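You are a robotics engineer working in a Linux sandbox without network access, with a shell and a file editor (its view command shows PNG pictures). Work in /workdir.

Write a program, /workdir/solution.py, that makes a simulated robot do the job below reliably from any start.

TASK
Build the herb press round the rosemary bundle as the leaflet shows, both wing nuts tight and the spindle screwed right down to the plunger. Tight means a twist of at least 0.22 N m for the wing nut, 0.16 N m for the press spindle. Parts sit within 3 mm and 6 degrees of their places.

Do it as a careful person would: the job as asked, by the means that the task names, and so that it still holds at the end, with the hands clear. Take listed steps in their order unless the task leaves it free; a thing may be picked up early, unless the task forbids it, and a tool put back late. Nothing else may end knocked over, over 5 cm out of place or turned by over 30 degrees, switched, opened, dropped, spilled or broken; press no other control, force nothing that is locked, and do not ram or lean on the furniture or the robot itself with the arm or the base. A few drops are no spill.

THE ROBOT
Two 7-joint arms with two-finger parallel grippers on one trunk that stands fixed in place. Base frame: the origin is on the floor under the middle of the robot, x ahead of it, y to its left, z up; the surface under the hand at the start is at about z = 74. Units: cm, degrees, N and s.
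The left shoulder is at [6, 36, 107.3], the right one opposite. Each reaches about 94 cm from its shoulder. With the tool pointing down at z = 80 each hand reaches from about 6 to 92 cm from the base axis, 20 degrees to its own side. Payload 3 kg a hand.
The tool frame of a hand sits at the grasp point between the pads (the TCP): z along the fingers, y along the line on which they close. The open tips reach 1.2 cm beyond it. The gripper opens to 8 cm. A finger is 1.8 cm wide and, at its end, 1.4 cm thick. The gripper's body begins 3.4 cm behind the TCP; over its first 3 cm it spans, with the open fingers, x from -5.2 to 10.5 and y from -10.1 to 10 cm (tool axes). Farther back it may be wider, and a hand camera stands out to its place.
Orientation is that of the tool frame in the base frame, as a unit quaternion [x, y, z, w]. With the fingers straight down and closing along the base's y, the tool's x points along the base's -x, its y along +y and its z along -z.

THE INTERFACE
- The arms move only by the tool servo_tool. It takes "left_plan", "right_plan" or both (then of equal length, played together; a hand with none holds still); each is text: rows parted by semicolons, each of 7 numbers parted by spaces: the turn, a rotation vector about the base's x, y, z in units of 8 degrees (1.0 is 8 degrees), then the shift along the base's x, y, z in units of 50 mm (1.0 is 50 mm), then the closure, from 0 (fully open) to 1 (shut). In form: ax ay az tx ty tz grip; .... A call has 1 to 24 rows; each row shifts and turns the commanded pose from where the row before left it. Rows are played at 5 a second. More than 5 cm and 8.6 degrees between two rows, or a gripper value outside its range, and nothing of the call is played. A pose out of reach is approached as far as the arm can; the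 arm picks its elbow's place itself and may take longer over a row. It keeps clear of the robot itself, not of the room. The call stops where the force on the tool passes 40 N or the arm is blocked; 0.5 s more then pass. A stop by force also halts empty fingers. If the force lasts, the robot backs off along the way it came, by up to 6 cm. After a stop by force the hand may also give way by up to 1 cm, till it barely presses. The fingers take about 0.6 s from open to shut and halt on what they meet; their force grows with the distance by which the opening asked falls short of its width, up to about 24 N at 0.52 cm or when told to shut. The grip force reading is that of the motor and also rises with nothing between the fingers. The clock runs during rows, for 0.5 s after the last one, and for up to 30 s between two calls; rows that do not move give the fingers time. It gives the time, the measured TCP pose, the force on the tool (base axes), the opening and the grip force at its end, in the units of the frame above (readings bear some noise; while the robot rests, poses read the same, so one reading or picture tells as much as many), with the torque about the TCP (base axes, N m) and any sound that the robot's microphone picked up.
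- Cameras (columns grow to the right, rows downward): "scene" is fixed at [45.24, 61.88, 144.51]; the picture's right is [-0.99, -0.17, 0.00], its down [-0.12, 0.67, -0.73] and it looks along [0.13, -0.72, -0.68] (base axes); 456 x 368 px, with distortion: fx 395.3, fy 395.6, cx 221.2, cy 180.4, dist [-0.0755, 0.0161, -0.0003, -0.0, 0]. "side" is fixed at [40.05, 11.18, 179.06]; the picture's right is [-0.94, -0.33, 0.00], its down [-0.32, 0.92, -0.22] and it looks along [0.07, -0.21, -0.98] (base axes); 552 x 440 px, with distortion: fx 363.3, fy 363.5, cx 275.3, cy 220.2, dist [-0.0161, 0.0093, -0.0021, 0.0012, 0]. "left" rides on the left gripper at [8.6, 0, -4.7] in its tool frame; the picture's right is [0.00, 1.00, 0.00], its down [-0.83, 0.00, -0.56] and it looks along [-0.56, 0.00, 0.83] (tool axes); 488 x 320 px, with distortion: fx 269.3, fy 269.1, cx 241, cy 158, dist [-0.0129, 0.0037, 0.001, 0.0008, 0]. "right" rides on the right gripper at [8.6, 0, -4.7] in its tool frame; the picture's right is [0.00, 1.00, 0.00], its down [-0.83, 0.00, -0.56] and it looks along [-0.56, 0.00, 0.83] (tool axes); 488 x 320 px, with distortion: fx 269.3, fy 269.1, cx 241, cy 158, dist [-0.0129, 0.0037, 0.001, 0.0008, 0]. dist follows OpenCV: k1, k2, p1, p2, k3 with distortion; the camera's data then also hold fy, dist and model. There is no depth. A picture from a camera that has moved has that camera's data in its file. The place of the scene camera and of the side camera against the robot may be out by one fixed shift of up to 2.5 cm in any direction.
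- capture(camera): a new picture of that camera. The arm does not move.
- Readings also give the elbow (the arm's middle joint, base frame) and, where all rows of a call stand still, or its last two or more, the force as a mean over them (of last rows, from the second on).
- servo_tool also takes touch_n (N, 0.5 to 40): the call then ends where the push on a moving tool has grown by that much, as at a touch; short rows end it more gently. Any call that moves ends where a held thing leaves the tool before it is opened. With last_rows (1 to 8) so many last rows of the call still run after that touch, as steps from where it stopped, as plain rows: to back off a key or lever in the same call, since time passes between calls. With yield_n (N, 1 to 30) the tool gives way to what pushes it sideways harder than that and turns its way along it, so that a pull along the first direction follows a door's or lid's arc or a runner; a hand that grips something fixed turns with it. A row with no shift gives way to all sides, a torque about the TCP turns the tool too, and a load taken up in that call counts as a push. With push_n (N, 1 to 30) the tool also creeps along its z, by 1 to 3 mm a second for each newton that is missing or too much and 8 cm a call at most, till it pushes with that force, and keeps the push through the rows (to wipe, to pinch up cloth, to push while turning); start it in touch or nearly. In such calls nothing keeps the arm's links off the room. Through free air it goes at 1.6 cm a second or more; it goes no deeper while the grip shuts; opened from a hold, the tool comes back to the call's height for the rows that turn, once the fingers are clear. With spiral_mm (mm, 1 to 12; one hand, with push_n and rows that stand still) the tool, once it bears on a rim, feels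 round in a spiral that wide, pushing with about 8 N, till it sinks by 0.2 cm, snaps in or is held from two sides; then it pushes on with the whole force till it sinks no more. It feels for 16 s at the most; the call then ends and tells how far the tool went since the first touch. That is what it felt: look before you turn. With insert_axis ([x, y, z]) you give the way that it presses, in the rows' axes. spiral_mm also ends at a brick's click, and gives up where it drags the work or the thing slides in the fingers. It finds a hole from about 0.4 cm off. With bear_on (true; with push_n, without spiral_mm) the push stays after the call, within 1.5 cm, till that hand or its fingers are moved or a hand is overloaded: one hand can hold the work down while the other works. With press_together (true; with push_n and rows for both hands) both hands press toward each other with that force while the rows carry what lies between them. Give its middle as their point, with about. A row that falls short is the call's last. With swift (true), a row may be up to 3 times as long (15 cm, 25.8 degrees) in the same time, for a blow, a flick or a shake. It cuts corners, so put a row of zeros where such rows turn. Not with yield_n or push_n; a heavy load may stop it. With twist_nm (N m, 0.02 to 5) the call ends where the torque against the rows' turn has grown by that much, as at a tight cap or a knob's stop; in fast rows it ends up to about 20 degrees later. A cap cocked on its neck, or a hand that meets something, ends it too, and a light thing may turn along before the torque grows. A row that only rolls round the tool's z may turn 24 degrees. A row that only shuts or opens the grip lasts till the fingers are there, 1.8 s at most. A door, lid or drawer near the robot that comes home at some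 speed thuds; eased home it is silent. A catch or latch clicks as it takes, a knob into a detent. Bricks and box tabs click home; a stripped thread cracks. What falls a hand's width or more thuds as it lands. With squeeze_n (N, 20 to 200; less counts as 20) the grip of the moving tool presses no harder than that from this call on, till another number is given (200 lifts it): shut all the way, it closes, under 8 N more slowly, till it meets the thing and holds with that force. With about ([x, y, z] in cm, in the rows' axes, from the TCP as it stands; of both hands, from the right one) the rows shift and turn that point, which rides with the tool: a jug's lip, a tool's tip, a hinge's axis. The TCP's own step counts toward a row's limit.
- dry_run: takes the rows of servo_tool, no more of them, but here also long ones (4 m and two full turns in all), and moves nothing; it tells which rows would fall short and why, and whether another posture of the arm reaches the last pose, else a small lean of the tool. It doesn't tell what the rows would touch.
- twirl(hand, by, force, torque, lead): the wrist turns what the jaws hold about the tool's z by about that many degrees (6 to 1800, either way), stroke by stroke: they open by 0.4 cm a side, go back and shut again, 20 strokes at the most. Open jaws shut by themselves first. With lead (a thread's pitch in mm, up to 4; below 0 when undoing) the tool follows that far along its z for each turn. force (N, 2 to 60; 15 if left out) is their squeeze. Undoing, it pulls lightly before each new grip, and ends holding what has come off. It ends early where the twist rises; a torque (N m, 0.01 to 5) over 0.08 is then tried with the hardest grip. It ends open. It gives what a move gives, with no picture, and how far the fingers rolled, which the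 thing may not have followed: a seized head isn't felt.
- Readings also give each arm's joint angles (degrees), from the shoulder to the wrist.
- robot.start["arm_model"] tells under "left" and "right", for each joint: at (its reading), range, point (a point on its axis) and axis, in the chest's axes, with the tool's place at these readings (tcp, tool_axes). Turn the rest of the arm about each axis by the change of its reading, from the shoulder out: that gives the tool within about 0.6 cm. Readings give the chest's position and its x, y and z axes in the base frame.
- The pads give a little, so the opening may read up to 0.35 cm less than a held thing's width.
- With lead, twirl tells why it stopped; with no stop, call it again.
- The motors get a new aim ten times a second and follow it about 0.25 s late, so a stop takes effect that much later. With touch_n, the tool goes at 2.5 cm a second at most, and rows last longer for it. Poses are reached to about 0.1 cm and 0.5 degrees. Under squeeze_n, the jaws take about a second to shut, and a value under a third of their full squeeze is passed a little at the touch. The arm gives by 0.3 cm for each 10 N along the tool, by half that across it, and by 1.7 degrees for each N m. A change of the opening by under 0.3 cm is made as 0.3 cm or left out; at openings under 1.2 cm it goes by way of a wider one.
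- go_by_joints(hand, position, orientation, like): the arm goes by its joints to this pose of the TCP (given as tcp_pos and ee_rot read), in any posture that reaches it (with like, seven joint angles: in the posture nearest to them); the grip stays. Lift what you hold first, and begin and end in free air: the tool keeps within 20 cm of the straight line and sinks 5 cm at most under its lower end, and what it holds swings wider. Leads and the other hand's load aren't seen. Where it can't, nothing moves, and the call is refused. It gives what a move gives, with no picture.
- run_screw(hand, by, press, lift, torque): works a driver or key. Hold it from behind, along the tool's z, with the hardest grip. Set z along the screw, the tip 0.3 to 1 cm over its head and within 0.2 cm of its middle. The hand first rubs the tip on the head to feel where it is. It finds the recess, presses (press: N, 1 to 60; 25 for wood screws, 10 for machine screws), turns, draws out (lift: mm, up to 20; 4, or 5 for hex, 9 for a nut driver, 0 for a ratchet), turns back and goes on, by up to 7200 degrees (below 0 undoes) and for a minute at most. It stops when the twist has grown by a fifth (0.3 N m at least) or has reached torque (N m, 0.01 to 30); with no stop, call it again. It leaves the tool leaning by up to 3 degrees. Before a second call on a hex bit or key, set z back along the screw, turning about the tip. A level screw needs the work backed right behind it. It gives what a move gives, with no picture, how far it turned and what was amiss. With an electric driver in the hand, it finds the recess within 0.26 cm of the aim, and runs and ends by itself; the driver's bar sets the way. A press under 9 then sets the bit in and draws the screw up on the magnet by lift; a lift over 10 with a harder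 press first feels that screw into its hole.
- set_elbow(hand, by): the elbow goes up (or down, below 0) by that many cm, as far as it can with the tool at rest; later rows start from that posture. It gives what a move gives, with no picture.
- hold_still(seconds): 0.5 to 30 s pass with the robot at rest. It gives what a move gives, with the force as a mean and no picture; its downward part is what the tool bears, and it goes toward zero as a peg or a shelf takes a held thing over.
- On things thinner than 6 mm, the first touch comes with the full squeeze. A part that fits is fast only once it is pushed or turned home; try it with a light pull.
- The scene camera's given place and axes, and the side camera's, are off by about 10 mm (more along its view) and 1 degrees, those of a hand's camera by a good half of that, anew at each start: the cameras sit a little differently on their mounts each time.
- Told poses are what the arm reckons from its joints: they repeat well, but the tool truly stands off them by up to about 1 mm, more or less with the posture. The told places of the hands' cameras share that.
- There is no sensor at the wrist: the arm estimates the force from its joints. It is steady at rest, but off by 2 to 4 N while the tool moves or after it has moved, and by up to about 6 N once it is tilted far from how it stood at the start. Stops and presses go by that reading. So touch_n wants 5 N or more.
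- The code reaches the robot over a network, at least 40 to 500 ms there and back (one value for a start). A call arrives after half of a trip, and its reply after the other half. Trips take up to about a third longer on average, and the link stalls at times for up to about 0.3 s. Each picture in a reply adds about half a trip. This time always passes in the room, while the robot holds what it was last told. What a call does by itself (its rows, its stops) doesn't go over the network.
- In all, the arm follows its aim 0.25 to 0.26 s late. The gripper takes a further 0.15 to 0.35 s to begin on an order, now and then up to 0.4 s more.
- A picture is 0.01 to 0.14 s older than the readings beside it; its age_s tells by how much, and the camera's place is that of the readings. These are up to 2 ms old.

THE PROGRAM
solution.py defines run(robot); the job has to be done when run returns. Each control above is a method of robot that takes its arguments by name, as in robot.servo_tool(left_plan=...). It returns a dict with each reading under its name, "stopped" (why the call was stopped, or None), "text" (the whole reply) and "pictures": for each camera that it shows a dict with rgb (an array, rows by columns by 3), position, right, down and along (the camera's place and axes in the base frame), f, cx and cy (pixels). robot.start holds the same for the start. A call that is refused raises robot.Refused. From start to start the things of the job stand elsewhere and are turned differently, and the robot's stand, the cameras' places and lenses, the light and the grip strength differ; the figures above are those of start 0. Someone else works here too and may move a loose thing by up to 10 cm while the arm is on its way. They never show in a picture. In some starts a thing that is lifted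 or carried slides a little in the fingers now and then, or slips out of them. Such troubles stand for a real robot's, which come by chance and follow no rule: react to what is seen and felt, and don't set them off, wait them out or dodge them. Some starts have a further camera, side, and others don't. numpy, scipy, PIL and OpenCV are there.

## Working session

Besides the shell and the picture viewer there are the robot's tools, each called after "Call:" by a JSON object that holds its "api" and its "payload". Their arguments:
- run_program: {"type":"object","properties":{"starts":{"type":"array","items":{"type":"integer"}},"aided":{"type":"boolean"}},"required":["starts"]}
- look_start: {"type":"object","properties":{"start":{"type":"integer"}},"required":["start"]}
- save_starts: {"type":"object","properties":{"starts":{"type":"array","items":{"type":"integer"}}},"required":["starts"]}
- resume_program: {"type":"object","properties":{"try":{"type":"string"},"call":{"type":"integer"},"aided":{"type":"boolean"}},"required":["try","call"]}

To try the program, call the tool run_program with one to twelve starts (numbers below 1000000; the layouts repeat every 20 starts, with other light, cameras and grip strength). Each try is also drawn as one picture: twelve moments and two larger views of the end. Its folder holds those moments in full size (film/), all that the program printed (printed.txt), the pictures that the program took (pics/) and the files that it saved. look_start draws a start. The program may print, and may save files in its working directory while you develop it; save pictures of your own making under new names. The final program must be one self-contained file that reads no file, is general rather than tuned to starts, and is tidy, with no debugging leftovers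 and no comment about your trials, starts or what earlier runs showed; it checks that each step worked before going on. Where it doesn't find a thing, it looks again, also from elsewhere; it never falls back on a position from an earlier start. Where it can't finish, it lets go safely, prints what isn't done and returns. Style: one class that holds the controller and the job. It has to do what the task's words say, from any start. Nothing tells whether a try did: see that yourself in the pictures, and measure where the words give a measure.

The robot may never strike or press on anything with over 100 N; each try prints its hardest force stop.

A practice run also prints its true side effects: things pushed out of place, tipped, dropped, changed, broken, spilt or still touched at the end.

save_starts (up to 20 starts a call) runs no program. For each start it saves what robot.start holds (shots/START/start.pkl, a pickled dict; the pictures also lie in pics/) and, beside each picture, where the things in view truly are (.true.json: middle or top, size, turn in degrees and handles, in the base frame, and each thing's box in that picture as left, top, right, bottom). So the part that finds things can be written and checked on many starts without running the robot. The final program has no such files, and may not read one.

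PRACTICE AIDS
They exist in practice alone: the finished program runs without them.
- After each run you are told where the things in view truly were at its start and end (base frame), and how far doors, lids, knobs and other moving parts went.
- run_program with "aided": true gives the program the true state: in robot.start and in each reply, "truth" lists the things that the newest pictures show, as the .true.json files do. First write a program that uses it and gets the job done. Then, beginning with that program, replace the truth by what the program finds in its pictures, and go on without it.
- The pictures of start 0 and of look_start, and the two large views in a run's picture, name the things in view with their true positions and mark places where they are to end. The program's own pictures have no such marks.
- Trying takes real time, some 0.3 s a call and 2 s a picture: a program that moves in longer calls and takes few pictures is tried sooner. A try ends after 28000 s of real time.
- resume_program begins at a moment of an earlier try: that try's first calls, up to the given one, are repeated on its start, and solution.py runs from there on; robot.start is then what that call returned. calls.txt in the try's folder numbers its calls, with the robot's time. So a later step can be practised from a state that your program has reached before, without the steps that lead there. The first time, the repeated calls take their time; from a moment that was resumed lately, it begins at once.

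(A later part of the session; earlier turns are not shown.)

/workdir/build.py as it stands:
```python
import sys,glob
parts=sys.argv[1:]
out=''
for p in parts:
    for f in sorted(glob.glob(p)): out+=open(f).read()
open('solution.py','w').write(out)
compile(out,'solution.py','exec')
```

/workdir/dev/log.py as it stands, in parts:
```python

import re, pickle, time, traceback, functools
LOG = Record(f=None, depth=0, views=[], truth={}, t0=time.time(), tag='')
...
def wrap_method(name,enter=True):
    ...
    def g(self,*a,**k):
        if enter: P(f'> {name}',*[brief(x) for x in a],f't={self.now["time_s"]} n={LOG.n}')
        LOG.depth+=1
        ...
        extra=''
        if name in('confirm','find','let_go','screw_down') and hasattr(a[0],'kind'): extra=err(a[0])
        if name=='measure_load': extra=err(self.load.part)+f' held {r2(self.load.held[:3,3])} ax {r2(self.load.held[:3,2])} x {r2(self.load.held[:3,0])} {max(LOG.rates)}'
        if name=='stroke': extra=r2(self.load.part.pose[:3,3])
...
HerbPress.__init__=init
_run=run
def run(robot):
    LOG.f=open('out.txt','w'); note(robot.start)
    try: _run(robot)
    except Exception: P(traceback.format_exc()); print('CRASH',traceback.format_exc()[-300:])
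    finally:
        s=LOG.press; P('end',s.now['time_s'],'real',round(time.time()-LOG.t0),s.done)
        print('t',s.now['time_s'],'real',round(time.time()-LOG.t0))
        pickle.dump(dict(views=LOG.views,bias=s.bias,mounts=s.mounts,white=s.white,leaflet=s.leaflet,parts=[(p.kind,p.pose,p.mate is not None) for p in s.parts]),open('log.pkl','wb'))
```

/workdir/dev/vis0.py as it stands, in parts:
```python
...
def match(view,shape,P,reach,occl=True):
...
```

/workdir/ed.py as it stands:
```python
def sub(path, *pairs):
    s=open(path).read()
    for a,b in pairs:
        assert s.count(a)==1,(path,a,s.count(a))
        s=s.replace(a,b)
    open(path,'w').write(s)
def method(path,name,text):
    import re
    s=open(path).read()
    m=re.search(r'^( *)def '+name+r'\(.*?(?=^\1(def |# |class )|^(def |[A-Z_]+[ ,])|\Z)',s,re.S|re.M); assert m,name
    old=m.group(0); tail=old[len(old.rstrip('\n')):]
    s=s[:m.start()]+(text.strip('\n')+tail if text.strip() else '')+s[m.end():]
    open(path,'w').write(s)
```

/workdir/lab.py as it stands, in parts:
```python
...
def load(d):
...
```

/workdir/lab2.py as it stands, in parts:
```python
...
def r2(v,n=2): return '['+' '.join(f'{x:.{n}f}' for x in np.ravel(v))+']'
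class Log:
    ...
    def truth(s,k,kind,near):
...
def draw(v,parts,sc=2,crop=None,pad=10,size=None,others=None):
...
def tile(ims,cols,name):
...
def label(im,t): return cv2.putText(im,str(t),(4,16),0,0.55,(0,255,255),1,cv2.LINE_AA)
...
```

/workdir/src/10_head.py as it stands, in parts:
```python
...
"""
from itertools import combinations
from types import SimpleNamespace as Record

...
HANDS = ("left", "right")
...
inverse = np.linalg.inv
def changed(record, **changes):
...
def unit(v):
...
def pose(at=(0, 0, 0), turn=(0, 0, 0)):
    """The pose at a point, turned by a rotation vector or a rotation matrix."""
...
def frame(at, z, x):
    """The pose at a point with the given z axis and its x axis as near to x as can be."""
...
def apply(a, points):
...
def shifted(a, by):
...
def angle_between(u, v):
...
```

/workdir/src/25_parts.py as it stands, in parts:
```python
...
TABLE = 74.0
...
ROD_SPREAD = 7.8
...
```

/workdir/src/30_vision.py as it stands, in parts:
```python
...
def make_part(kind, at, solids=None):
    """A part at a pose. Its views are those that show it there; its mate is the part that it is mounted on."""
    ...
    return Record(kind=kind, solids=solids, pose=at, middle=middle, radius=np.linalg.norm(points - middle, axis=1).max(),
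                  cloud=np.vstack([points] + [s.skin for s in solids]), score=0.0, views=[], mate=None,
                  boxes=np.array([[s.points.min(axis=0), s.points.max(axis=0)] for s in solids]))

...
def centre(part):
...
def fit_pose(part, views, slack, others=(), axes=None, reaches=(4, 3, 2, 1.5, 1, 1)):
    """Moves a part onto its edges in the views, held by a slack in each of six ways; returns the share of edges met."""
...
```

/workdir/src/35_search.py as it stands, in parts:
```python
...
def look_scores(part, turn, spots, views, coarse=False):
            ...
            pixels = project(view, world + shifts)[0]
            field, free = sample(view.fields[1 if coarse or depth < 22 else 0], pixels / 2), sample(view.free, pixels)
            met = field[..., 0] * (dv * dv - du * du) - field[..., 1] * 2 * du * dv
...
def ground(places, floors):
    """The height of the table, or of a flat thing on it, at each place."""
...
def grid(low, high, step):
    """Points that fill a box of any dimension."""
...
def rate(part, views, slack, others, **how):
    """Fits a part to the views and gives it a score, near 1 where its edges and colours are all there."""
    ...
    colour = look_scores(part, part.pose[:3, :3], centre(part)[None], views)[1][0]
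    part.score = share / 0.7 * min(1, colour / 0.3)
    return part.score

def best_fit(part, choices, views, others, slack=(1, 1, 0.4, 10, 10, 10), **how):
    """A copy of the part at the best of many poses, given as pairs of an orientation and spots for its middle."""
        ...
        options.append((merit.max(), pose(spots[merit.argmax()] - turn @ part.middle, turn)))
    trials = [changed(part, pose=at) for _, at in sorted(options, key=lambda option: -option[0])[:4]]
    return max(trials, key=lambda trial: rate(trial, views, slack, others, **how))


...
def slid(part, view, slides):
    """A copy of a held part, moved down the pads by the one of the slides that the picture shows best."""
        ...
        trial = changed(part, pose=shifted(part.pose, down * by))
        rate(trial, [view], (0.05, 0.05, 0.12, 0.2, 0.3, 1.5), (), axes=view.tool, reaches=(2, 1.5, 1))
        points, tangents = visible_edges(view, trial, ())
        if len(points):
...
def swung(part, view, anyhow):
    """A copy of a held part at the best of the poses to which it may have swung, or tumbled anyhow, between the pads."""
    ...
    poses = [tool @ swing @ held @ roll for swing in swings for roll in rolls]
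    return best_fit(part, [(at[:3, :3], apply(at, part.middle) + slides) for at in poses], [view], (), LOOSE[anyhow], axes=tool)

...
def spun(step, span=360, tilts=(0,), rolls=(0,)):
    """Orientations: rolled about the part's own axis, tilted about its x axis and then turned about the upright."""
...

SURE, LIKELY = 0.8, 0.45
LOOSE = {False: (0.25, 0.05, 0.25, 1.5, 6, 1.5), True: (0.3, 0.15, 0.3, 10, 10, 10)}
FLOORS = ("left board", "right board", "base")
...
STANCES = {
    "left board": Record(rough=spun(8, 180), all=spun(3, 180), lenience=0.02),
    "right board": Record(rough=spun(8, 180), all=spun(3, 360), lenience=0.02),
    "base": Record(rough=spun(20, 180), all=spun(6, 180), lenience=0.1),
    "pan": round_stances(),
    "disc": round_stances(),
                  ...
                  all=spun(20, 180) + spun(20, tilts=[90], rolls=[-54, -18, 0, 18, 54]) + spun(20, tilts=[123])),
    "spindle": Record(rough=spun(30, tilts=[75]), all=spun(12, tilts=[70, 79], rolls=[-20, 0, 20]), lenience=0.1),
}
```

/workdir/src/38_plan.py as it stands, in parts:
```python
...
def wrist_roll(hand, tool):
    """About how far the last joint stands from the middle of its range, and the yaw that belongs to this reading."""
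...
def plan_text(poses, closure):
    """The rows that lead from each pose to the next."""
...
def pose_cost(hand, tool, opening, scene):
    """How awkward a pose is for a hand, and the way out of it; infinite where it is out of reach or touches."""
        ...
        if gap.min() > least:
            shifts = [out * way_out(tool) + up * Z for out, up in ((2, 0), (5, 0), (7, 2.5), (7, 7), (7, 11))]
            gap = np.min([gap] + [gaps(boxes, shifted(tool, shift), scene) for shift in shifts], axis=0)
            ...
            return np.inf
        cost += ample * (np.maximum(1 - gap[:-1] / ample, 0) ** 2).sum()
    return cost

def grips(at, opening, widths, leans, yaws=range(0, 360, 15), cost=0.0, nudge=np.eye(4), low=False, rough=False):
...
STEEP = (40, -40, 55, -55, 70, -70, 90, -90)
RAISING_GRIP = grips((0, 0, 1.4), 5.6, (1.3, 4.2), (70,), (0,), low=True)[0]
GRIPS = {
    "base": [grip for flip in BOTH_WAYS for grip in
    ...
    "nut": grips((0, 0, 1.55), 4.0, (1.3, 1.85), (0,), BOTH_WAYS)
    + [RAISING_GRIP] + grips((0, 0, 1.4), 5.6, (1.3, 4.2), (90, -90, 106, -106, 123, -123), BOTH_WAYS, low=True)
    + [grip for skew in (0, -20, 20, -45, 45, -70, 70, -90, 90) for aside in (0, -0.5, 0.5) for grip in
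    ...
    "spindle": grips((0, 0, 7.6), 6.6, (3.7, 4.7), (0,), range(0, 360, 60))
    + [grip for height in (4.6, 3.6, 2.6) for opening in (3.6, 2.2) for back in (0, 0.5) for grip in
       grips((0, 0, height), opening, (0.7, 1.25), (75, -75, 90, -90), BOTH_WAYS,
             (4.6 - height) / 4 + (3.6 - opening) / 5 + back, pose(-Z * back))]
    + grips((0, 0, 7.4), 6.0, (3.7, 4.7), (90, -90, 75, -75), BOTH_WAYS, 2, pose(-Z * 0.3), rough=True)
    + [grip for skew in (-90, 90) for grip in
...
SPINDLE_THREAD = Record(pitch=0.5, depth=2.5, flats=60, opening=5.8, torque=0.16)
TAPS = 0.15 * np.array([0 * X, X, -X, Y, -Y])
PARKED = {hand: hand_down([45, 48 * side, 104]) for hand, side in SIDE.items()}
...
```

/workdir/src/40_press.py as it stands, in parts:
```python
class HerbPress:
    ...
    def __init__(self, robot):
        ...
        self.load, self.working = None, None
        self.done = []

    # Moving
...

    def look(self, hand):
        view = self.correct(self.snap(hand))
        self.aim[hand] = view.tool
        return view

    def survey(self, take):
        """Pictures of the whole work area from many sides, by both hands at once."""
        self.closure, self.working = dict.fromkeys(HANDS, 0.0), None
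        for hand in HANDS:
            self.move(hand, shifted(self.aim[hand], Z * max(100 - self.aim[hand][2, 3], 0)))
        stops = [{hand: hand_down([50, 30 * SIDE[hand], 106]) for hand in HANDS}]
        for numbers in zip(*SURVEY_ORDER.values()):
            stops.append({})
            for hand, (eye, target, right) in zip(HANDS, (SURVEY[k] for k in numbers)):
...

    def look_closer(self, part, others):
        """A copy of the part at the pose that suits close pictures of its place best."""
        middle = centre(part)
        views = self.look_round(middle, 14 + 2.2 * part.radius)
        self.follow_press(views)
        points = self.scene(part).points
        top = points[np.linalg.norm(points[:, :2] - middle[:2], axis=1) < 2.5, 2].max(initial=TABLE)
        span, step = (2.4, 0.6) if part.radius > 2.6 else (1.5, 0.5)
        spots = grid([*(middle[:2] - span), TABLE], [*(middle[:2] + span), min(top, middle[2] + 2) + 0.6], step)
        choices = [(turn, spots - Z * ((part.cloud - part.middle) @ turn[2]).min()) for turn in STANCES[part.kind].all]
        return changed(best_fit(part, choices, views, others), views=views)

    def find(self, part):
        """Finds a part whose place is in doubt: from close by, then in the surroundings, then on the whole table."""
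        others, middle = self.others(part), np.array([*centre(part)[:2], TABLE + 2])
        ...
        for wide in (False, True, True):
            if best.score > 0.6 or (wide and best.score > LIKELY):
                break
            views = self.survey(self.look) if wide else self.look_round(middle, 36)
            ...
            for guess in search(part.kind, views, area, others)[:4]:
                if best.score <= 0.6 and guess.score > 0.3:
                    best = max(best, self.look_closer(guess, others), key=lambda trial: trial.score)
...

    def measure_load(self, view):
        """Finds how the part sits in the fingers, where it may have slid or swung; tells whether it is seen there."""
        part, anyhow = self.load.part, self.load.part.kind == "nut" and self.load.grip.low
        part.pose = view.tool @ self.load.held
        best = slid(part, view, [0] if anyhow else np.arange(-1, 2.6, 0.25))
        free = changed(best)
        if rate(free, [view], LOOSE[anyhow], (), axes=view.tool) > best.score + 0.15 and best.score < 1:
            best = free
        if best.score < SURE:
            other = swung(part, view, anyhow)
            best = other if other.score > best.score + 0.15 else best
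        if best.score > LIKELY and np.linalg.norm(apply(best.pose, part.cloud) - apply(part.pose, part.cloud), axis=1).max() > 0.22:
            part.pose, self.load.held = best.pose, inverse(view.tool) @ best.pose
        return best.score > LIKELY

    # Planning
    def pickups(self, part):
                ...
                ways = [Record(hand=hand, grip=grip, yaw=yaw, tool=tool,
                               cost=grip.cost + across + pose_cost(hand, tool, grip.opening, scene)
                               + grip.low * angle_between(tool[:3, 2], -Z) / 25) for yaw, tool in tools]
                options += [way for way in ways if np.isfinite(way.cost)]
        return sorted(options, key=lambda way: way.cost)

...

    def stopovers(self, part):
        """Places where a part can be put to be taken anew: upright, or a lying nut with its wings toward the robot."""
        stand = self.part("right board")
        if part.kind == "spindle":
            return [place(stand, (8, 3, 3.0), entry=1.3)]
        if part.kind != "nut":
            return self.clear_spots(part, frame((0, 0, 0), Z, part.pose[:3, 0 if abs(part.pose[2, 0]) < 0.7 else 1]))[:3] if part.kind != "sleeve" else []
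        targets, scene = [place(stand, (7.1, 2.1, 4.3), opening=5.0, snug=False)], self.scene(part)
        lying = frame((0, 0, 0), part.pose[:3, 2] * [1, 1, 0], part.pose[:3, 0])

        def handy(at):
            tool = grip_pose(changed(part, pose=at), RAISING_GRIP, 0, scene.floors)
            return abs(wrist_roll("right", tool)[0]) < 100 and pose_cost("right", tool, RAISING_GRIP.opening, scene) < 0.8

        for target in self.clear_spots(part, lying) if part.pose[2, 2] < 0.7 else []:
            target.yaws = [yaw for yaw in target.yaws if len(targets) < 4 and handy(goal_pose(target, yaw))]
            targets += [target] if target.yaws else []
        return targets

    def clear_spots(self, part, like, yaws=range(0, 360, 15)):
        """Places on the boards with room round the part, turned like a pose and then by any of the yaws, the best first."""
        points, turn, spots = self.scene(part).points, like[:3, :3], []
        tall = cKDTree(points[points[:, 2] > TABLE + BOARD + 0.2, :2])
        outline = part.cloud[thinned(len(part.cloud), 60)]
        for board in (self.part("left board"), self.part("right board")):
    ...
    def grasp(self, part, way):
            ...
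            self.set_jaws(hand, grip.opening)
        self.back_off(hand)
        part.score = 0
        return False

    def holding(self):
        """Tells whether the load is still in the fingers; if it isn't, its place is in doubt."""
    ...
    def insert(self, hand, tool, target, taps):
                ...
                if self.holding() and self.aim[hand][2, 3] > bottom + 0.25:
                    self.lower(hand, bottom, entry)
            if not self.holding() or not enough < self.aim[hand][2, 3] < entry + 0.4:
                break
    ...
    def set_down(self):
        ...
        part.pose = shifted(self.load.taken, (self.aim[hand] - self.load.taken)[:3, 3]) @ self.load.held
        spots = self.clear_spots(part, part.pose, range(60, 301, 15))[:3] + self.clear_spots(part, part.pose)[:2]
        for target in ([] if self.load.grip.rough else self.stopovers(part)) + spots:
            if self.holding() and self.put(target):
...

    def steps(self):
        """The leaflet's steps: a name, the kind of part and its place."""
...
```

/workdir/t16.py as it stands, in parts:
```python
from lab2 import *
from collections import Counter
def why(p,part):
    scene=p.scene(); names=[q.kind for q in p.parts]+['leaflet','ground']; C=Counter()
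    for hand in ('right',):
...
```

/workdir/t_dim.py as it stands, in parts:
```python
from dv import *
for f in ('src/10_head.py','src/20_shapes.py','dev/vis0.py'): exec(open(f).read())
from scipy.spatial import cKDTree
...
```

```bash
cd /workdir && python - <<'EOF'
from ed import *
sub('src/10_head.py',('from itertools import combinations\n','from collections import Counter\nfrom itertools import combinations, islice\n'))
sub('src/35_search.py',
('1 if coarse or depth < 22 else 0','1 if coarse or depth < 14 else 0'),
('''    trials = [changed(part, pose=at) for _, at in sorted(options, key=lambda option: -option[0])[:4]]
    return max(trials, key=lambda trial: rate(trial, views, slack, others, **how))
''','''    trials = [changed(part, pose=at) for _, at in sorted(options, key=lambda option: -option[0])[:count]]
    for keep in (1 + count // 5, 1):
        trials = sorted(trials, key=lambda trial: -rate(trial, views, slack, others, **how))[:keep]
    return trials[0]
'''),
('def best_fit(part, choices, views, others, slack=(1, 1, 0.4, 10, 10, 10), **how):','def best_fit(part, choices, views, others, slack=(1, 1, 0.4, 10, 10, 10), count=4, **how):'),
('all=spun(12, tilts=[70, 79], rolls=[-20, 0, 20]), lenience=0.1)','all=spun(15, 60) + spun(12, tilts=[70, 79], rolls=[-20, 0, 20]), lenience=0.1)'),
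('[view], (), LOOSE[anyhow], axes=tool)','[view], (), LOOSE[anyhow], 6, axes=tool)'))
sub('src/30_vision.py',
('''cloud=np.vstack([points] + [s.skin for s in solids]), score=0.0, views=[], mate=None,
''','''cloud=np.vstack([points] + [s.skin for s in solids[kind in FLOORS:]]), score=0.0, views=[], mate=None,
'''))
sub('src/38_plan.py',
('''((2, 0), (5, 0), (7, 2.5), (7, 7), (7, 11))]''','''((1.2, 0), (2.5, 0), (5, 0), (7, 2.5), (7, 7), (7, 11))]'''),
('''        cost += ample * (np.maximum(1 - gap[:-1] / ample, 0) ** 2).sum()
''','''        cost += (ample * np.maximum(1 - gap[:-1] / ample, 0) ** 2 + 4 * np.maximum(least + 0.33 - gap[:-1], 0)).sum()
'''),
('''RAISING_GRIP = grips((0, 0, 1.4), 5.6, (1.3, 4.2), (70,), (0,), low=True)[0]
''','''RAISING_GRIPS = {"nut": grips((0, 0, 1.4), 5.6, (1.3, 4.2), (70,), (0,), low=True)[0],
                 "spindle": grips((0, 0, 4.6), 3.6, (0.7, 1.25), (75,), (0,), nudge=pose(-Z * 0.5))[0]}
'''),
('+ [RAISING_GRIP] +','+ [RAISING_GRIPS["nut"]] +'),
('''    + [grip for height in (4.6, 3.6, 2.6) for opening in (3.6, 2.2) for back in (0, 0.5) for grip in
       grips((0, 0, height), opening, (0.7, 1.25), (75, -75, 90, -90), BOTH_WAYS,
             (4.6 - height) / 4 + (3.6 - opening) / 5 + back, pose(-Z * back))]
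''','''    + [grip for height in (4.6, 3.6, 2.6) for opening in (3.6, 2.2) for back in (0, 0.5) for side in (1, -1) for grip in
       grips((0, 0, height), opening, (0.7, 1.25), (75 * side, 90 * side), (90 - 90 * side,),
             (4.6 - height) / 4 + (3.6 - opening) / 5 + back, pose(-Z * back), rough=side < 0)]
'''),
('''TAPS = 0.15''','''ORDER = ("pan", "disc", "tube", "bundle", "plunger", "sleeve", "sleeve", "crossbar", "nut", "nut", "spindle")
TAPS = 0.15'''))
P='src/40_press.py'
sub(P,
('''        self.done = []
''','''        self.setbacks, self.undone = Counter(), list(ORDER)
'''),
('''                               cost=grip.cost + across + pose_cost(hand, tool, grip.opening, scene)
                               + grip.low * angle_between(tool[:3, 2], -Z) / 25) for yaw, tool in tools]
''','''                               cost=grip.cost + across + pose_cost(hand, tool, grip.opening, scene)
                               + grip.low * angle_between(tool[:3, 2], -Z) / 25 + self.setbacks[id(part), id(grip)])
                        for yaw, tool in tools]
'''),
('''        self.back_off(hand)
        part.score = 0
        return False
''','''        self.back_off(hand)
        self.setbacks[id(part), id(grip)] += 1
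        part.score = 0
        return False
'''),
('''            if best.score > 0.6 or (wide and best.score > LIKELY):
''','''            if best.score > FAIR:
'''),
('if best.score <= 0.6 and guess.score > 0.3:','if best.score <= FAIR and guess.score > 0.3:'),
('''        part, anyhow = self.load.part, self.load.part.kind == "nut" and self.load.grip.low
''','''        part, anyhow = self.load.part, self.load.part.kind in ("nut", "crossbar") and self.load.grip.low
'''),
('np.arange(-1, 2.6, 0.25)','np.arange(-0.75, 1.8, 0.25)'),
('''        spots = self.clear_spots(part, part.pose, range(60, 301, 15))[:3] + self.clear_spots(part, part.pose)[:2]
''','''        spots = self.handy_spots(part, part.pose) + self.clear_spots(part, part.pose)[:3]
'''),
('''                    self.lower(hand, bottom, entry)
            if not''','''                    self.lower(hand, bottom - (0.4 if target.thread else 0), entry)
            if not'''),
)
sub('src/35_search.py',('SURE, LIKELY = 0.8, 0.45','SURE, FAIR, LIKELY = 0.8, 0.66, 0.45'))
method(P,'look','''
    def look(self, hand):
        """A picture from where the hand stands; the right board, which slides easily, is followed in it."""
        view = self.correct(self.snap(hand))
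        self.aim[hand] = view.tool
        if self.load and self.load.hand == hand:
            self.load.part.pose = view.tool @ self.load.held
        board = self.part("right board")
        trial = changed(board)
        if fit_pose(trial, [view], (0.08, 0.08, 1e-3, 1e-3, 1e-3, 0.3), self.others(board)) > 0.35:
            board.pose = trial.pose
        return view
''')
sub(P,('''        part.pose = view.tool @ self.load.held
        best = slid(''','''        best = slid('''))
method(P,'look_closer','''
    def look_closer(self, part, others):
        """A copy of the part at the pose that suits close pictures of its place best."""
        middle = centre(part)
        views = self.look_round(middle, 14 + 2.2 * part.radius)
        self.follow_press(views)
        points = self.scene(part).points
        top = points[np.linalg.norm(points[:, :2] - middle[:2], axis=1) < 2.5, 2].max(initial=ground(middle[None], self.floors())[0])
        span, step = (2.4, 0.6) if part.radius > 2.6 else (1.5, 0.5)
        spots = grid([*(middle[:2] - span), TABLE], [*(middle[:2] + span), min(top, middle[2] + 2) + 0.5], step)
        choices = [(turn, np.vstack([middle, spots - Z * ((part.cloud - part.middle) @ turn[2]).min()]))
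                   for turn in [part.pose[:3, :3], *STANCES[part.kind].all]]
        return changed(best_fit(part, choices, views, others, count=4 if part.radius > 2.6 else 12), views=views)
''')
method(P,'stopovers','''
    def stopovers(self, part):
        """Places where a part can be put to be taken anew: upright, or lying the right way for being raised."""
        stand, axis = self.part("right board"), part.pose[:3, 2]
        if part.kind == "spindle":
            return [place(stand, (8, 3, 3.0), entry=1.3)] + self.handy_spots(part, part.pose)
        if part.kind == "nut":
            corners = [place(stand, (x, y, 4.3), opening=5.0, snug=False) for x in (7.1, 8.9) for y in (2.1, 3.9)]
            return corners + (self.handy_spots(part, frame((0, 0, 0), axis * [1, 1, 0], part.pose[:3, 0])) if axis[2] < 0.7 else [])
        upright = frame((0, 0, 0), Z, part.pose[:3, 0 if abs(part.pose[2, 0]) < 0.7 else 1])
        return [] if part.kind == "sleeve" else self.clear_spots(part, upright)[:3]

    def handy_spots(self, part, like):
        """A few clear spots, with the yaws at which a lying part can well be taken from there to be raised."""
        grip, scene = RAISING_GRIPS.get(part.kind), self.scene(part)

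        def handy(at):
            tool = grip_pose(changed(part, pose=at), grip, 0, scene.floors)
            return abs(wrist_roll("right", tool)[0]) < 100 and pose_cost("right", tool, grip.opening, scene) < 1

        spots = self.clear_spots(part, like) if grip and like[2, 2] < 0.7 else []
        spots = (changed(spot, yaws=[yaw for yaw in spot.yaws if handy(goal_pose(spot, yaw))]) for spot in spots)
        return list(islice((spot for spot in spots if spot.yaws), 3))
''')
sub(P,('def clear_spots(self, part, like, yaws=range(0, 360, 15)):','def clear_spots(self, part, like):'),
('''        """Places on the boards with room round the part, turned like a pose and then by any of the yaws, the best first."""
        points, turn, spots = self.scene(part).points, like[:3, :3], []
''','''        """Places on the boards with room round the part, turned like a pose and then about the upright, the best first."""
        points, turn, yaws, spots = self.scene(part).points, like[:3, :3], range(0, 360, 15), []
'''))
s=open(P).read(); s=s[:s.index('    def steps(self):')]+'''    def places(self):
        """Where the parts go, in the leaflet's order."""
        base, part, rods = self.part("base"), self.part, (-ROD_SPREAD, ROD_SPREAD)
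        return [place(base, (0, 0, 1.6), entry=0.5),
                place(part("pan"), (0, 0, 0.4), entry=1.1, drop=0.3, opening=6.5),
                place(part("disc"), (0, 0, 1.2), entry=0.9, opening=6.6),
                place(part("tube"), (0, 0, 0), entry=6, drop=3.7),
                place(part("tube"), (0, 0, 5), entry=1, drop=0.1),
                *[place(base, (x, 0, 1.6), entry=13.4, drop=1.8) for x in rods],
                place(base, (0, 0, 12.6), entry=2.4, yaws=BOTH_WAYS),
                *[place(base, (x, 0, 14.8), entry=0.2, thread=NUT_THREAD) for x in rods],
                place(part("crossbar"), (0, 0, 1.6), entry=0.2, thread=SPINDLE_THREAD)]

    def build(self):
        self.first_look()
        self.bring_base_near()
        for kind, target in zip(ORDER, self.places()):
            loose = [part for part in self.parts if part.kind == kind and not part.mate]
            self.install(max(loose, key=lambda part: part.score + 0.2 * part.pose[2, 2]), target)
            self.undone.pop(0)

    def finish(self):
        """Puts any load down and takes both hands away."""
        if self.holding():
            self.set_down()
        for hand in HANDS:
            self.travel(hand, PARKED[hand])


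def run(robot):
    press = HerbPress(robot)
    for stage in (press.build, press.finish):
        try:
            stage()
        except Exception as trouble:
            print(f"Stopped: {trouble}.")
    if press.undone:
        print(f"Not fitted: {', '.join(press.undone)}.")
    else:
        print("The press is built, with both wing nuts and the spindle tight.")
'''
open(P,'w').write(s)
EOF
grep -n "FLOORS" src/*.py | head -20; cat t15.py; cat t14.py
```

```text
src/30_vision.py:115:                  cloud=np.vstack([points] + [s.skin for s in solids[kind in FLOORS:]]), score=0.0, views=[], mate=None,
src/35_search.py:26:        for s in part.solids[2 if part.kind == "base" else 1 if part.kind in FLOORS else 0:]:
src/35_search.py:115:    floors = [other for other in others if other.kind in FLOORS and kind not in FLOORS]
src/35_search.py:197:FLOORS = ("left board", "right board", "base")
src/40_press.py:99:        return [part for part in self.parts if part.kind in FLOORS]
src/40_press.py:106:                      floors=[part for part in parts if part.kind in FLOORS])
src/40_press.py:182:        height = TABLE if part.kind in FLOORS else height
src/40_press.py:586:        front = min(apply(board.pose, board.cloud)[:, 0].min() for board in self.others(base) if board.kind in FLOORS)
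from lab2 import *
def tl(h,T):
    l,y=swing_twist(T); return f'{h[0]} {r2(T[:3,3],1)} lean {np.linalg.norm(l):.0f} roll {wrist_roll(h,T)[0]:.0f} str {stretch(h,T):.0f}'
def show(p,part,target):
    t0=time.time(); pk=p.pickups(part); t1=time.time(); st=p.stopovers(part); t2=time.time()
    for i,g in enumerate([target,*st,None]):
        w=p.plan(part,pk,g)
        if w: break
    print(part.kind,r2(centre(part),1),'tilt %.0f'%angle_between(part.pose[:3,2],Z),'axis %.0f'%bearing(part.pose[:,2]),len(pk),'goal',i,len(st),w and (tl(w.hand,w.tool),w.grip.lean,round(w.cost,1),w.grip.rough),g and r2(g.offset[:3,3],1),g and list(g.yaws)[:30] if i>1 else '','%.1f %.1f %.1f s'%(t1-t0,t2-t1,time.time()-t2))
    return w
if __name__=='__main__':
  for run in sys.argv[1:]:
   for d in sorted(glob.glob('runs/'+run)):
    L=Log(os.path.basename(d)); print(d)
    ks=[k for k,l in enumerate(L.raw) if any(kind=='crossbar' and m for kind,_,m in l['parts'])]
    k=ks[3] if len(ks)>3 else len(L.raw)-1
    p=L.press(k); p.working='right'
    T={kind:t for _,kind,t in p.steps()}
    for part in p.parts:
        if part.kind in('nut','spindle','crossbar') and not part.mate: show(p,part,T[part.kind])
from lab2 import *
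import sys
rows=[]
for run in sys.argv[1:]:
  for d in sorted(glob.glob('runs/'+run)):
    L=Log(os.path.basename(d)); prev=None
    for k,l in enumerate(L.raw):
        if not l['held'] or l['width']<0.1: prev=None; continue
        kind,held=l['held']
        if kind=='base' or (kind in('nut','spindle') and l['width']>4.9): continue
        v=L.view(k)
        if prev and prev[0]==kind and prev[2]==k-1: held=prev[1]
        p=L.press(k); part=make_part(kind,v.tool@held); c0=centre(part)
        t=L.truth(k,kind,c0)
        if t is None: continue
        p.load=Record(part=part,held=held.copy(),grip=Record(low=kind=='nut' and l['width']>2),hand=l['hand'])
        t0=time.time(); ok=p.measure_load(v); prev=(kind,p.load.held,k)
        e0=c0-t['centre']; e1=centre(part)-t['centre']
        rows.append(np.linalg.norm(e1))
        if np.linalg.norm(e0)>0.25 or np.linalg.norm(e1)>0.25 or not ok: print(os.path.basename(d),k,kind,ok,'prior',e0,'after',e1,'tilt %.1f/%s'%(angle_between(part.pose[:3,2],Z),t['tilt']),'%.1fs'%(time.time()-t0))
print(len(rows),np.percentile(rows,[50,90,99]))
```

```bash
cd /workdir && sed -i 's/T={kind:t for _,kind,t in p.steps()}/T=dict(zip(ORDER,p.places()))/; s/    L=Log(os.path.basename(d)); print(d)/    if not os.path.exists(d+"\/log.pkl"): continue\n    L=Log(os.path.basename(d)); print(d)/' t15.py && sed -i "s/    L=Log(os.path.basename(d)); prev=None/    if not os.path.exists(d+'\/log.pkl'): continue\n    L=Log(os.path.basename(d)); prev=None/; s/low=kind=='nut' and l\['width'\]>2/low=(kind=='nut' and l['width']>2) or (kind=='crossbar' and l['width']>3.3)/" t14.py && sed -i 's/s\.done)/s.undone)/' dev/log.py && (python t14.py '017*' '018*' > /tmp/a.txt 2>&1 & python t15.py '017*' '018*' > /tmp/b.txt 2>&1; wait; cut -c1-200 /tmp/a.txt /tmp/b.txt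)
```

```text
017_start19 54 bundle False prior [ 3.08 -2.4  12.14] after [ 3.08 -2.4  12.14] tilt 0.2/90 0.1s
017_start7 70 crossbar True prior [-0.09 -0.01  0.4 ] after [-0.07 -0.    0.04] tilt 0.3/0 0.1s
017_start7 76 nut True prior [2.29 2.27 6.06] after [2.47 2.87 6.79] tilt 123.7/122 0.8s
018_start106 81 nut True prior [ 0.04 -0.07 -0.03] after [-0.28  0.71 -0.52] tilt 3.9/0 0.1s
018_start116 45 crossbar True prior [ 0.   -0.07 -0.04] after [ 0.5   1.02 -0.77] tilt 43.5/28 1.0s
018_start116 46 crossbar True prior [-0.15 -1.23 -0.81] after [-0.15 -1.23 -0.81] tilt 43.2/27 1.0s
018_start116 47 crossbar True prior [-0.28 -0.8  -1.12] after [-0.28 -0.8  -1.12] tilt 58.8/35 0.0s
018_start116 113 spindle True prior [-0.08 -0.03 -0.13] after [-0.12 -0.04  0.65] tilt 76.2/75 0.1s
018_start116 114 spindle True prior [-0.23 -0.75  0.07] after [-0.28 -0.89 -0.14] tilt 0.2/1 0.0s
018_start116 115 spindle True prior [-0.25 -0.88 -0.2 ] after [-0.25 -0.88 -0.2 ] tilt 0.5/1 0.1s
214 [0.1  0.17 1.47]
runs/017_start11
spindle [69.6 -35.4 76.3] tilt 75 axis 11 23 goal 5 4 ('r [70.0 -35.3 76.9] lean 0 roll -35 str 56', -75, np.float64(3.0), True) None None 0.2 0.2 0.0 s
nut [59.4 -30.7 75.6] tilt 90 axis 57 44 goal 5 7 ('r [59.6 -30.5 76.0] lean 0 roll 7 str 46', -90, np.float64(2.6), False) [0.0 0.5 0.8] [90, 105, 120, 135, 195] 0.4 0.2 0.1 s
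nut [53.5 -23.5 75.6] tilt 89 axis 76 88 goal 5 7 ('r [53.6 -23.2 76.0] lean 1 roll 16 str 42', -90, np.float64(1.8), False) [-7.5 -4.5 0.8] [75, 90, 105, 120, 135, 150, 165, 180, 195, 210] 0.6 0.2 0.
runs/017_start16
crossbar [49.5 -16.2 75.5] tilt 27 axis 173 12 goal 4 3 ('r [49.5 -16.2 76.0] lean 12 roll 9 str 38', 0, np.float64(3.0), True) None None 0.1 0.1 0.0 s
spindle [68.7 -36.7 76.3] tilt 76 axis 33 6 goal 5 4 ('r [71.4 -35.0 77.4] lean 1 roll -14 str 58', -75, np.float64(4.2), True) None None 0.1 0.2 0.0 s
nut [63.9 -18.2 75.6] tilt 88 axis -20 54 goal 1 7 ('r [64.2 -18.4 76.3] lean 18 roll 105 str 58', 70, np.float64(2.5), False) [7.1 2.1 4.3]  0.5 0.3 0.2 s
nut [59.9 -32.0 75.6] tilt 90 axis 28 44 goal 5 7 ('r [60.2 -31.9 76.0] lean 0 roll -21 str 47', -90, np.float64(2.6), False) [5.0 -4.5 0.8] [150, 165, 180, 195, 210] 0.4 0.3 0.1 s
runs/017_start19
spindle [64.6 -34.7 75.9] tilt 83 axis -142 18 goal 0 4 ('r [64.2 -35.0 76.5] lean 7 roll -11 str 52', 90, np.float64(2.7), False) [0.0 0.0 1.6]  0.2 0.3 0.4 s
nut [62.0 -37.7 75.1] tilt 74 axis 84 21 goal 5 7 ('r [62.0 -37.4 75.4] lean 16 roll 52 str 49', -90, np.float64(4.4), False) [10.0 -9.5 0.8] [60, 195] 0.4 0.3 0.2 s
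nut [54.9 -6.4 74.7] tilt 129 axis -89 8 goal 5 7 ('r [54.9 -6.6 75.5] lean 23 roll 29 str 47', 106, np.float64(4.3), False) [-10.0 -9.5 0.8] [0, 15, 30, 45, 300, 315, 330, 345] 0.5 0.3 0.3 s
runs/017_start2
spindle [72.3 -31.4 75.9] tilt 83 axis -5 46 goal 0 4 ('r [72.8 -31.4 76.0] lean 7 roll 125 str 57', 90, np.float64(2.6), False) [0.0 0.0 1.6]  0.3 0.2 0.8 s
nut [54.4 -18.4 75.6] tilt 89 axis 143 87 goal 1 7 ('r [54.1 -18.2 76.3] lean 19 roll -114 str 41', 70, np.float64(2.5), False) [7.1 2.1 4.3]  0.6 0.2 0.2 s
nut [56.0 -29.5 75.7] tilt 90 axis 140 50 goal 1 7 ('r [55.7 -29.3 76.3] lean 20 roll -103 str 39', 70, np.float64(2.4), False) [7.1 2.1 4.3]  0.4 0.2 0.1 s
runs/017_start4
spindle [73.1 -53.0 76.2] tilt 72 axis 70 24 goal 0 4 ('r [72.9 -53.6 76.5] lean 18 roll -128 str 61', 90, np.float64(3.5), False) [0.0 0.0 1.6]  0.3 0.2 0.4 s
nut [67.0 -43.3 75.6] tilt 89 axis 118 29 goal 1 7 ('r [66.8 -43.0 76.3] lean 19 roll -112 str 51', 70, np.float64(2.6), False) [7.1 2.1 4.3]  0.3 0.2 0.1 s
nut [62.6 -29.5 75.6] tilt 89 axis -25 46 goal 5 7 ('r [62.9 -29.6 76.2] lean 17 roll 98 str 46', 106, np.float64(3.1), False) [-10.0 -4.5 0.8] [240, 255, 270, 285, 300] 0.4 0.2 0.3 s
runs/017_start7
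spindle [76.7 -37.1 76.4] tilt 77 axis 22 6 goal 5 4 ('r [79.7 -35.9 77.4] lean 2 roll -24 str 66', -75, np.float64(4.1), True) None None 0.1 0.2 0.0 s
nut [65.4 -12.7 75.6] tilt 81 axis -161 9 goal 8 7 ('r [64.9 -12.9 76.5] lean 9 roll -2 str 58', 90, np.float64(7.8), True) None None 0.3 0.3 0.0 s
nut [68.6 -18.9 75.6] tilt 90 axis 33 47 goal 5 7 ('r [68.8 -18.8 76.0] lean 0 roll -27 str 57', -90, np.float64(1.9), False) [-5.0 -2.0 0.8] [120, 135, 150, 165, 180, 195, 210, 225, 240] 0.4 0.3 0.1 
runs/018_start106
spindle [69.8 -40.8 76.3] tilt 75 axis -65 10 goal 0 4 ('r [69.6 -40.2 76.7] lean 15 roll 64 str 54', 90, np.float64(4.3), False) [0.0 0.0 1.6]  0.2 0.3 0.1 s
nut [62.0 -22.1 75.6] tilt 91 axis -147 50 goal 1 7 ('r [61.7 -22.2 76.3] lean 21 roll -22 str 45', 70, np.float64(2.6), False) [7.1 2.1 4.3]  0.5 0.3 0.1 s
nut [67.7 -32.2 75.9] tilt 0 axis 179 2 goal 0 4 ('r [67.7 -32.2 76.3] lean 0 roll 52 str 54', 0, np.float64(0.2), False) [7.8 0.0 14.8]  0.2 0.0 0.0 s
runs/018_start116
spindle [68.8 -36.8 76.4] tilt 76 axis 34 6 goal 5 4 ('r [71.4 -35.0 77.5] lean 1 roll -13 str 58', -75, np.float64(4.3), True) None None 0.1 0.2 0.0 s
nut [63.9 -18.3 75.6] tilt 88 axis -20 54 goal 1 7 ('r [64.2 -18.4 76.3] lean 18 roll 106 str 58', 70, np.float64(2.5), False) [7.1 2.1 4.3]  0.5 0.2 0.1 s
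nut [60.0 -32.1 75.6] tilt 90 axis 28 42 goal 5 7 ('r [60.2 -31.9 76.0] lean 0 roll -22 str 47', -90, np.float64(2.6), False) [5.0 -4.5 0.8] [120, 135, 150, 165, 180, 195, 210] 0.4 0.3 0.1 s
```

```bash
cd /workdir && cat > t26.py <<'EOF'
from lab2 import *
ims=[]
for run,k,low in (('018_start106',81,False),('018_start116',45,True),('018_start116',113,False)):
    L=Log(run); v=L.view(k); kind,held=L.raw[k]['held']; part=make_part(kind,v.tool@held)
    a=slid(part,v,[0]); b=slid(part,v,np.arange(-.75,1.8,.25)); f=changed(b); rate(f,[v],LOOSE[low],(),axes=v.tool); s=swung(part,v,low)
    print(run,k,[(round(float(q.score),2),r2(centre(q)-centre(part))) for q in (a,b,f,s)])
    ims+=[label(draw(v,[q],sc=0.9),n) for q,n in ((a,'none'),(f,'free'),(s,'swung'))]
tile(ims,3,'a')
EOF
python t26.py
```

```text
018_start106 81 [(0.68, '[-0.06 -0.01 0.02]'), (0.68, '[-0.06 -0.01 0.02]'), (0.8, '[-0.09 -0.07 0.07]'), (0.85, '[-0.31 0.77 -0.50]')]
018_start116 45 [(0.39, '[0.03 -0.03 0.04]'), (0.39, '[0.03 -0.03 0.04]'), (0.47, '[0.03 0.03 -0.01]'), (0.66, '[0.50 1.09 -0.72]')]
018_start116 113 [(0.43, '[0.01 0.02 0.08]'), (0.71, '[-0.04 -0.01 0.79]'), (0.8, '[-0.21 0.08 0.95]'), (0.59, '[0.78 -0.51 -1.16]')]
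```

View /workdir/v/a.png

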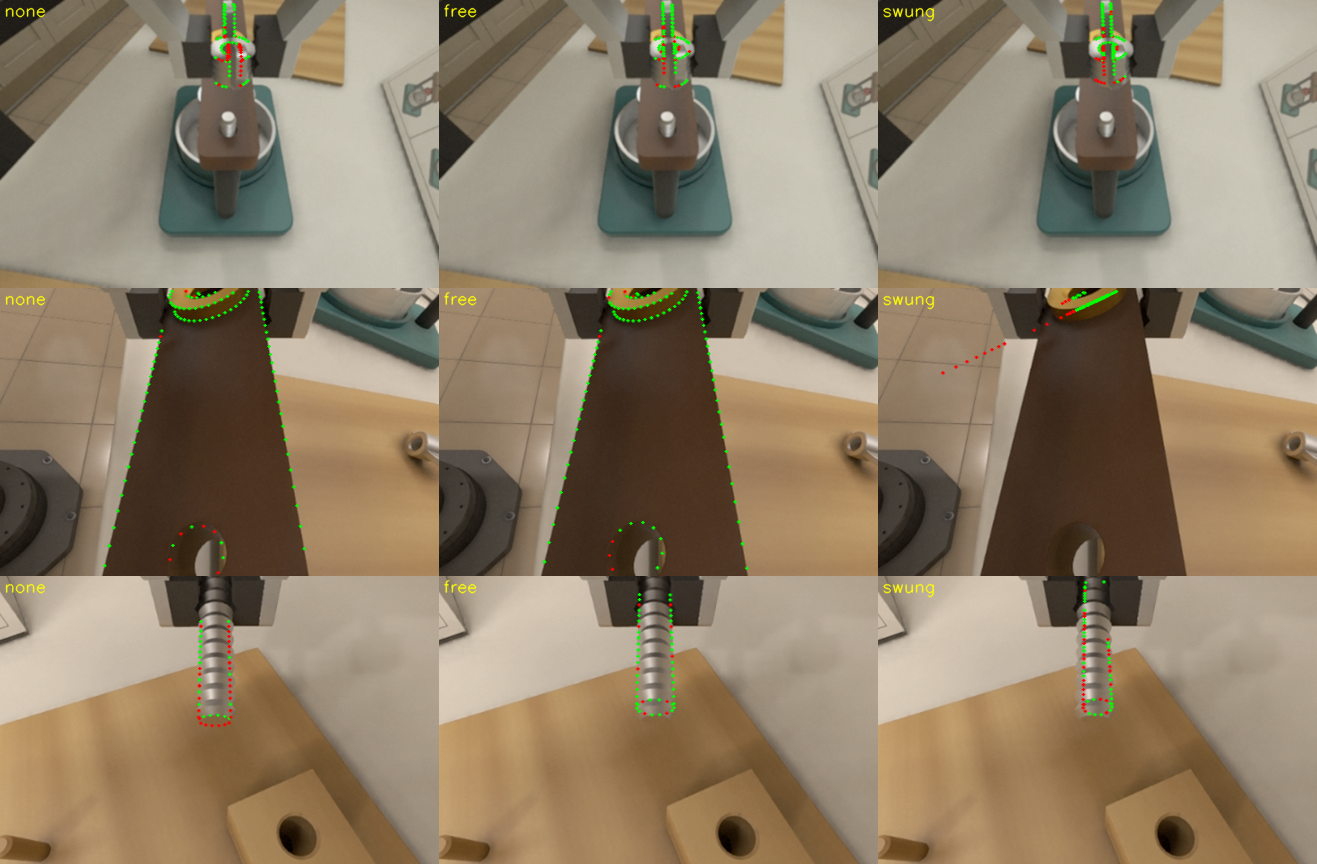

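```bash
cd /workdir && python - <<'EOF'
from ed import *
sub('src/35_search.py',
('''        rate(trial, [view], (0.05, 0.05, 0.12, 0.2, 0.3, 1.5), (), axes=view.tool, reaches=(2, 1.5, 1))
''','''        trial.score = fit_pose(trial, [view], (0.05, 0.05, 0.12, 0.2, 0.3, 1.5), (), view.tool, (2, 1.5, 1)) / FULL_SHARE
'''),
('part.score = share / 0.7 * min','part.score = share / FULL_SHARE * min'),
('SURE, FAIR, LIKELY = 0.8, 0.66, 0.45','FULL_SHARE = 0.7\nSURE, FAIR, LIKELY = 0.8, 0.66, 0.45'))
method('src/40_press.py','measure_load','''
    def measure_load(self, view):
        """Finds how the part sits in the fingers, where it may have slid or swung; tells whether it is seen there."""
        part, anyhow = self.load.part, self.load.part.kind in ("nut", "crossbar") and self.load.grip.low
        best = slid(part, view, [0] if anyhow else np.arange(-0.75, 1.8, 0.25))
        free = changed(best)
        free.score = fit_pose(free, [view], LOOSE[anyhow], (), view.tool) / FULL_SHARE
        trials = [free] if max(best.score, free.score) > SURE else [free, swung(part, view, anyhow)]
        for trial in trials:
            if best.score < 1 and trial.score > best.score + 0.15 + 0.12 * np.linalg.norm(centre(trial) - centre(best)):
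                best = trial
        if best.score > LIKELY and np.linalg.norm(apply(best.pose, part.cloud) - apply(part.pose, part.cloud), axis=1).max() > 0.22:
            part.pose, self.load.held = best.pose, inverse(view.tool) @ best.pose
        return best.score > LIKELY
''')
sub('dev/log.py',("f' held {r2(self.load.held[:3,3])} ax {r2(self.load.held[:3,2])} x {r2(self.load.held[:3,0])} {max(LOG.rates)}'","f' held {r2(self.load.held[:3,3])} ax {r2(self.load.held[:3,2])} x {r2(self.load.held[:3,0])} {LOG.fit/.7:.2f} {LOG.rates[-1:]}'"),
("    try: _run(robot)\n","    try: _run(robot)\n"),
("_run=run\n","""def traced(name):
    f=getattr(HerbPress,name)
    def g(self):
        try: return f(self)
        except Exception: P(traceback.format_exc()[-900:]); raise
    setattr(HerbPress,name,g)
traced('build'); traced('finish')
_run=run
"""),
("print('t',s.now['time_s'],'real',round(time.time()-LOG.t0))","print('t',s.now['time_s'],'real',round(time.time()-LOG.t0),'MB',resource.getrusage(resource.RUSAGE_SELF).ru_maxrss//1024)"),
("import re, pickle,","import resource, os, re, pickle,"),
("""f't={self.now["time_s"]} n={LOG.n}')""","""f't={self.now["time_s"]} n={LOG.n} r={time.time()-LOG.t0:.0f}')"""))
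EOF
cat > dev/exp7.py <<'EOF'


START = int((re.findall(r'start(\d+)', os.getcwd()) or ['0'])[-1])
if START >= 5000:
    _places = HerbPress.places
    KEEP = (5, 6, 7, 10)
    ORDER = tuple(ORDER[k] for k in KEEP)
    HerbPress.places = lambda self: [_places(self)[k] for k in KEEP]
    _let_go = HerbPress.let_go
    def truth_line(self, hand):
        self.snap(hand)
        s, b = LOG.truth['press spindle'][0], LOG.truth['wooden crossbar'][0]
        return f"spindle-bar {r2(np.subtract(s['centre'], b['centre']), 1)} tilt {s['tilt']} bar {b['centre']}"
    def let_go(self, target):
        if target.thread is SPINDLE_THREAD:
            hand = self.load.hand
            T0 = goal_pose(target, 0) @ inverse(self.load.held)
            T0 = shifted(self.aim[hand], Z * (T0[2, 3] - self.aim[hand][2, 3]))
            u = unit(T0[:3, 2] * [1, 1, 0]); v = np.cross(Z, u)
            P('EXP nominal', r2(T0[:3, 3]), 'z now', self.measured(hand)[2, 3], truth_line(self, hand))
            def above(a, b, h):
                self.move(hand, shifted(self.aim[hand], Z * (T0[2, 3] + 0.9 - self.aim[hand][2, 3])), 0.5)
                self.move(hand, shifted(T0, a * u + b * v + 0.9 * Z), 0.3)
                self.move(hand, shifted(T0, a * u + b * v + h * Z), 0.3)
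            for a, b in [(0, 0), (.15, 0), (.25, 0), (.35, 0), (.5, 0), (-.2, 0), (-.35, 0), (0, .15), (0, .25), (0, .35), (0, -.25)]:
                above(a, b, 0.5)
                self.move(hand, shifted(T0, a * u + b * v - 0.5 * Z), 0.06, touch_n=6)
                P('EXP touch', a, b, r2(self.measured(hand)[:3, 3] - T0[:3, 3]), truth_line(self, hand))
                if not self.holding(): return
            for a, b in [(0, 0), (.3, 0), (0, .35), (-.3, -.25)]:
                above(a, b, 0.4)
                r = self.call('servo_tool', **{f'{hand}_plan': plan_text([self.aim[hand]] * 4, self.closure[hand])}, push_n=8, spiral_mm=5, insert_axis=[0, 0, -1])
                self.aim[hand] = self.measured(hand)
                P('EXP spiral', a, b, r2(self.measured(hand)[:3, 3] - T0[:3, 3]), truth_line(self, hand), self.now['time_s'], [l for l in r['text'].split('\n') if not re.match(r'(time_s|left_|right_|chest|truth)', l)])
                if not self.holding(): return
            a, b = (0.25, 0) if START % 2 else (0, 0.25)
            above(a, b, 0.5)
            self.move(hand, shifted(T0, a * u + b * v - 0.5 * Z), 0.06, touch_n=6)
            P('EXP last', a, b, truth_line(self, hand))
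            _let_go(self, target)
            P('EXP released', truth_line(self, hand))
            raise RuntimeError('experiment over')
        _let_go(self, target)
    HerbPress.let_go = let_go
EOF
python t14.py '016*' '017*' '018*' | cut -c1-200; python build.py 'src/*.py' dev/log.py dev/exp7.py
```

```text
016_start0 45 sleeve True prior [ 0.07  0.13 -1.76] after [ 0.04  0.13 -1.25] tilt 0.3/0 0.0s
016_start0 48 sleeve True prior [ 0.07  0.12 -3.07] after [ 0.07  0.11 -2.29] tilt 0.2/0 0.0s
016_start0 49 sleeve True prior [-0.03  0.05 -2.31] after [-0.03  0.05 -2.31] tilt 2.9/3 0.0s
016_start0 52 sleeve True prior [-0.14 -0.15  1.43] after [-0.1  -0.12  0.12] tilt 0.1/2 0.0s
016_start0 54 sleeve True prior [-0.05  0.09 -0.32] after [-0.06  0.07 -0.02] tilt 4.9/1 0.1s
016_start2 65 nut False prior [-1.03 -0.33  0.34] after [-1.03 -0.33  0.34] tilt 90.9/106 0.1s
016_start5 36 plunger True prior [-0.04 -0.11  1.01] after [-0.01 -0.17  0.01] tilt 0.1/0 0.0s
016_start5 53 crossbar True prior [ 0.09 -0.11  0.39] after [ 0.06 -0.08  0.02] tilt 0.4/0 0.1s
016_start5 62 crossbar True prior [0.02 0.03 0.5 ] after [0.06 0.   0.06] tilt 0.2/0 0.1s
017_start19 54 bundle False prior [ 3.08 -2.4  12.14] after [ 3.08 -2.4  12.14] tilt 0.2/90 0.1s
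017_start7 70 crossbar True prior [-0.09 -0.01  0.4 ] after [-0.07 -0.    0.04] tilt 0.3/0 0.1s
017_start7 76 nut True prior [2.29 2.27 6.06] after [2.47 2.87 6.79] tilt 123.7/122 0.8s
018_start116 113 spindle True prior [-0.08 -0.03 -0.13] after [-0.12 -0.04  0.65] tilt 76.2/75 0.1s
018_start116 114 spindle True prior [-0.23 -0.75  0.07] after [-0.28 -0.89 -0.14] tilt 0.2/1 0.0s
018_start116 115 spindle True prior [-0.25 -0.88 -0.2 ] after [-0.25 -0.88 -0.2 ] tilt 0.5/1 0.0s
282 [0.1  0.17 2.3 ]
```

```bash
cd /workdir && sed -i 's/np.arange(-0.75, 1.8, 0.25)/np.arange(-1, 2.6, 0.25)/' src/40_press.py && python build.py 'src/*.py' dev/log.py dev/exp7.py && python -m pyflakes solution.py 2>/dev/null | head
```

```text
(no output)
```

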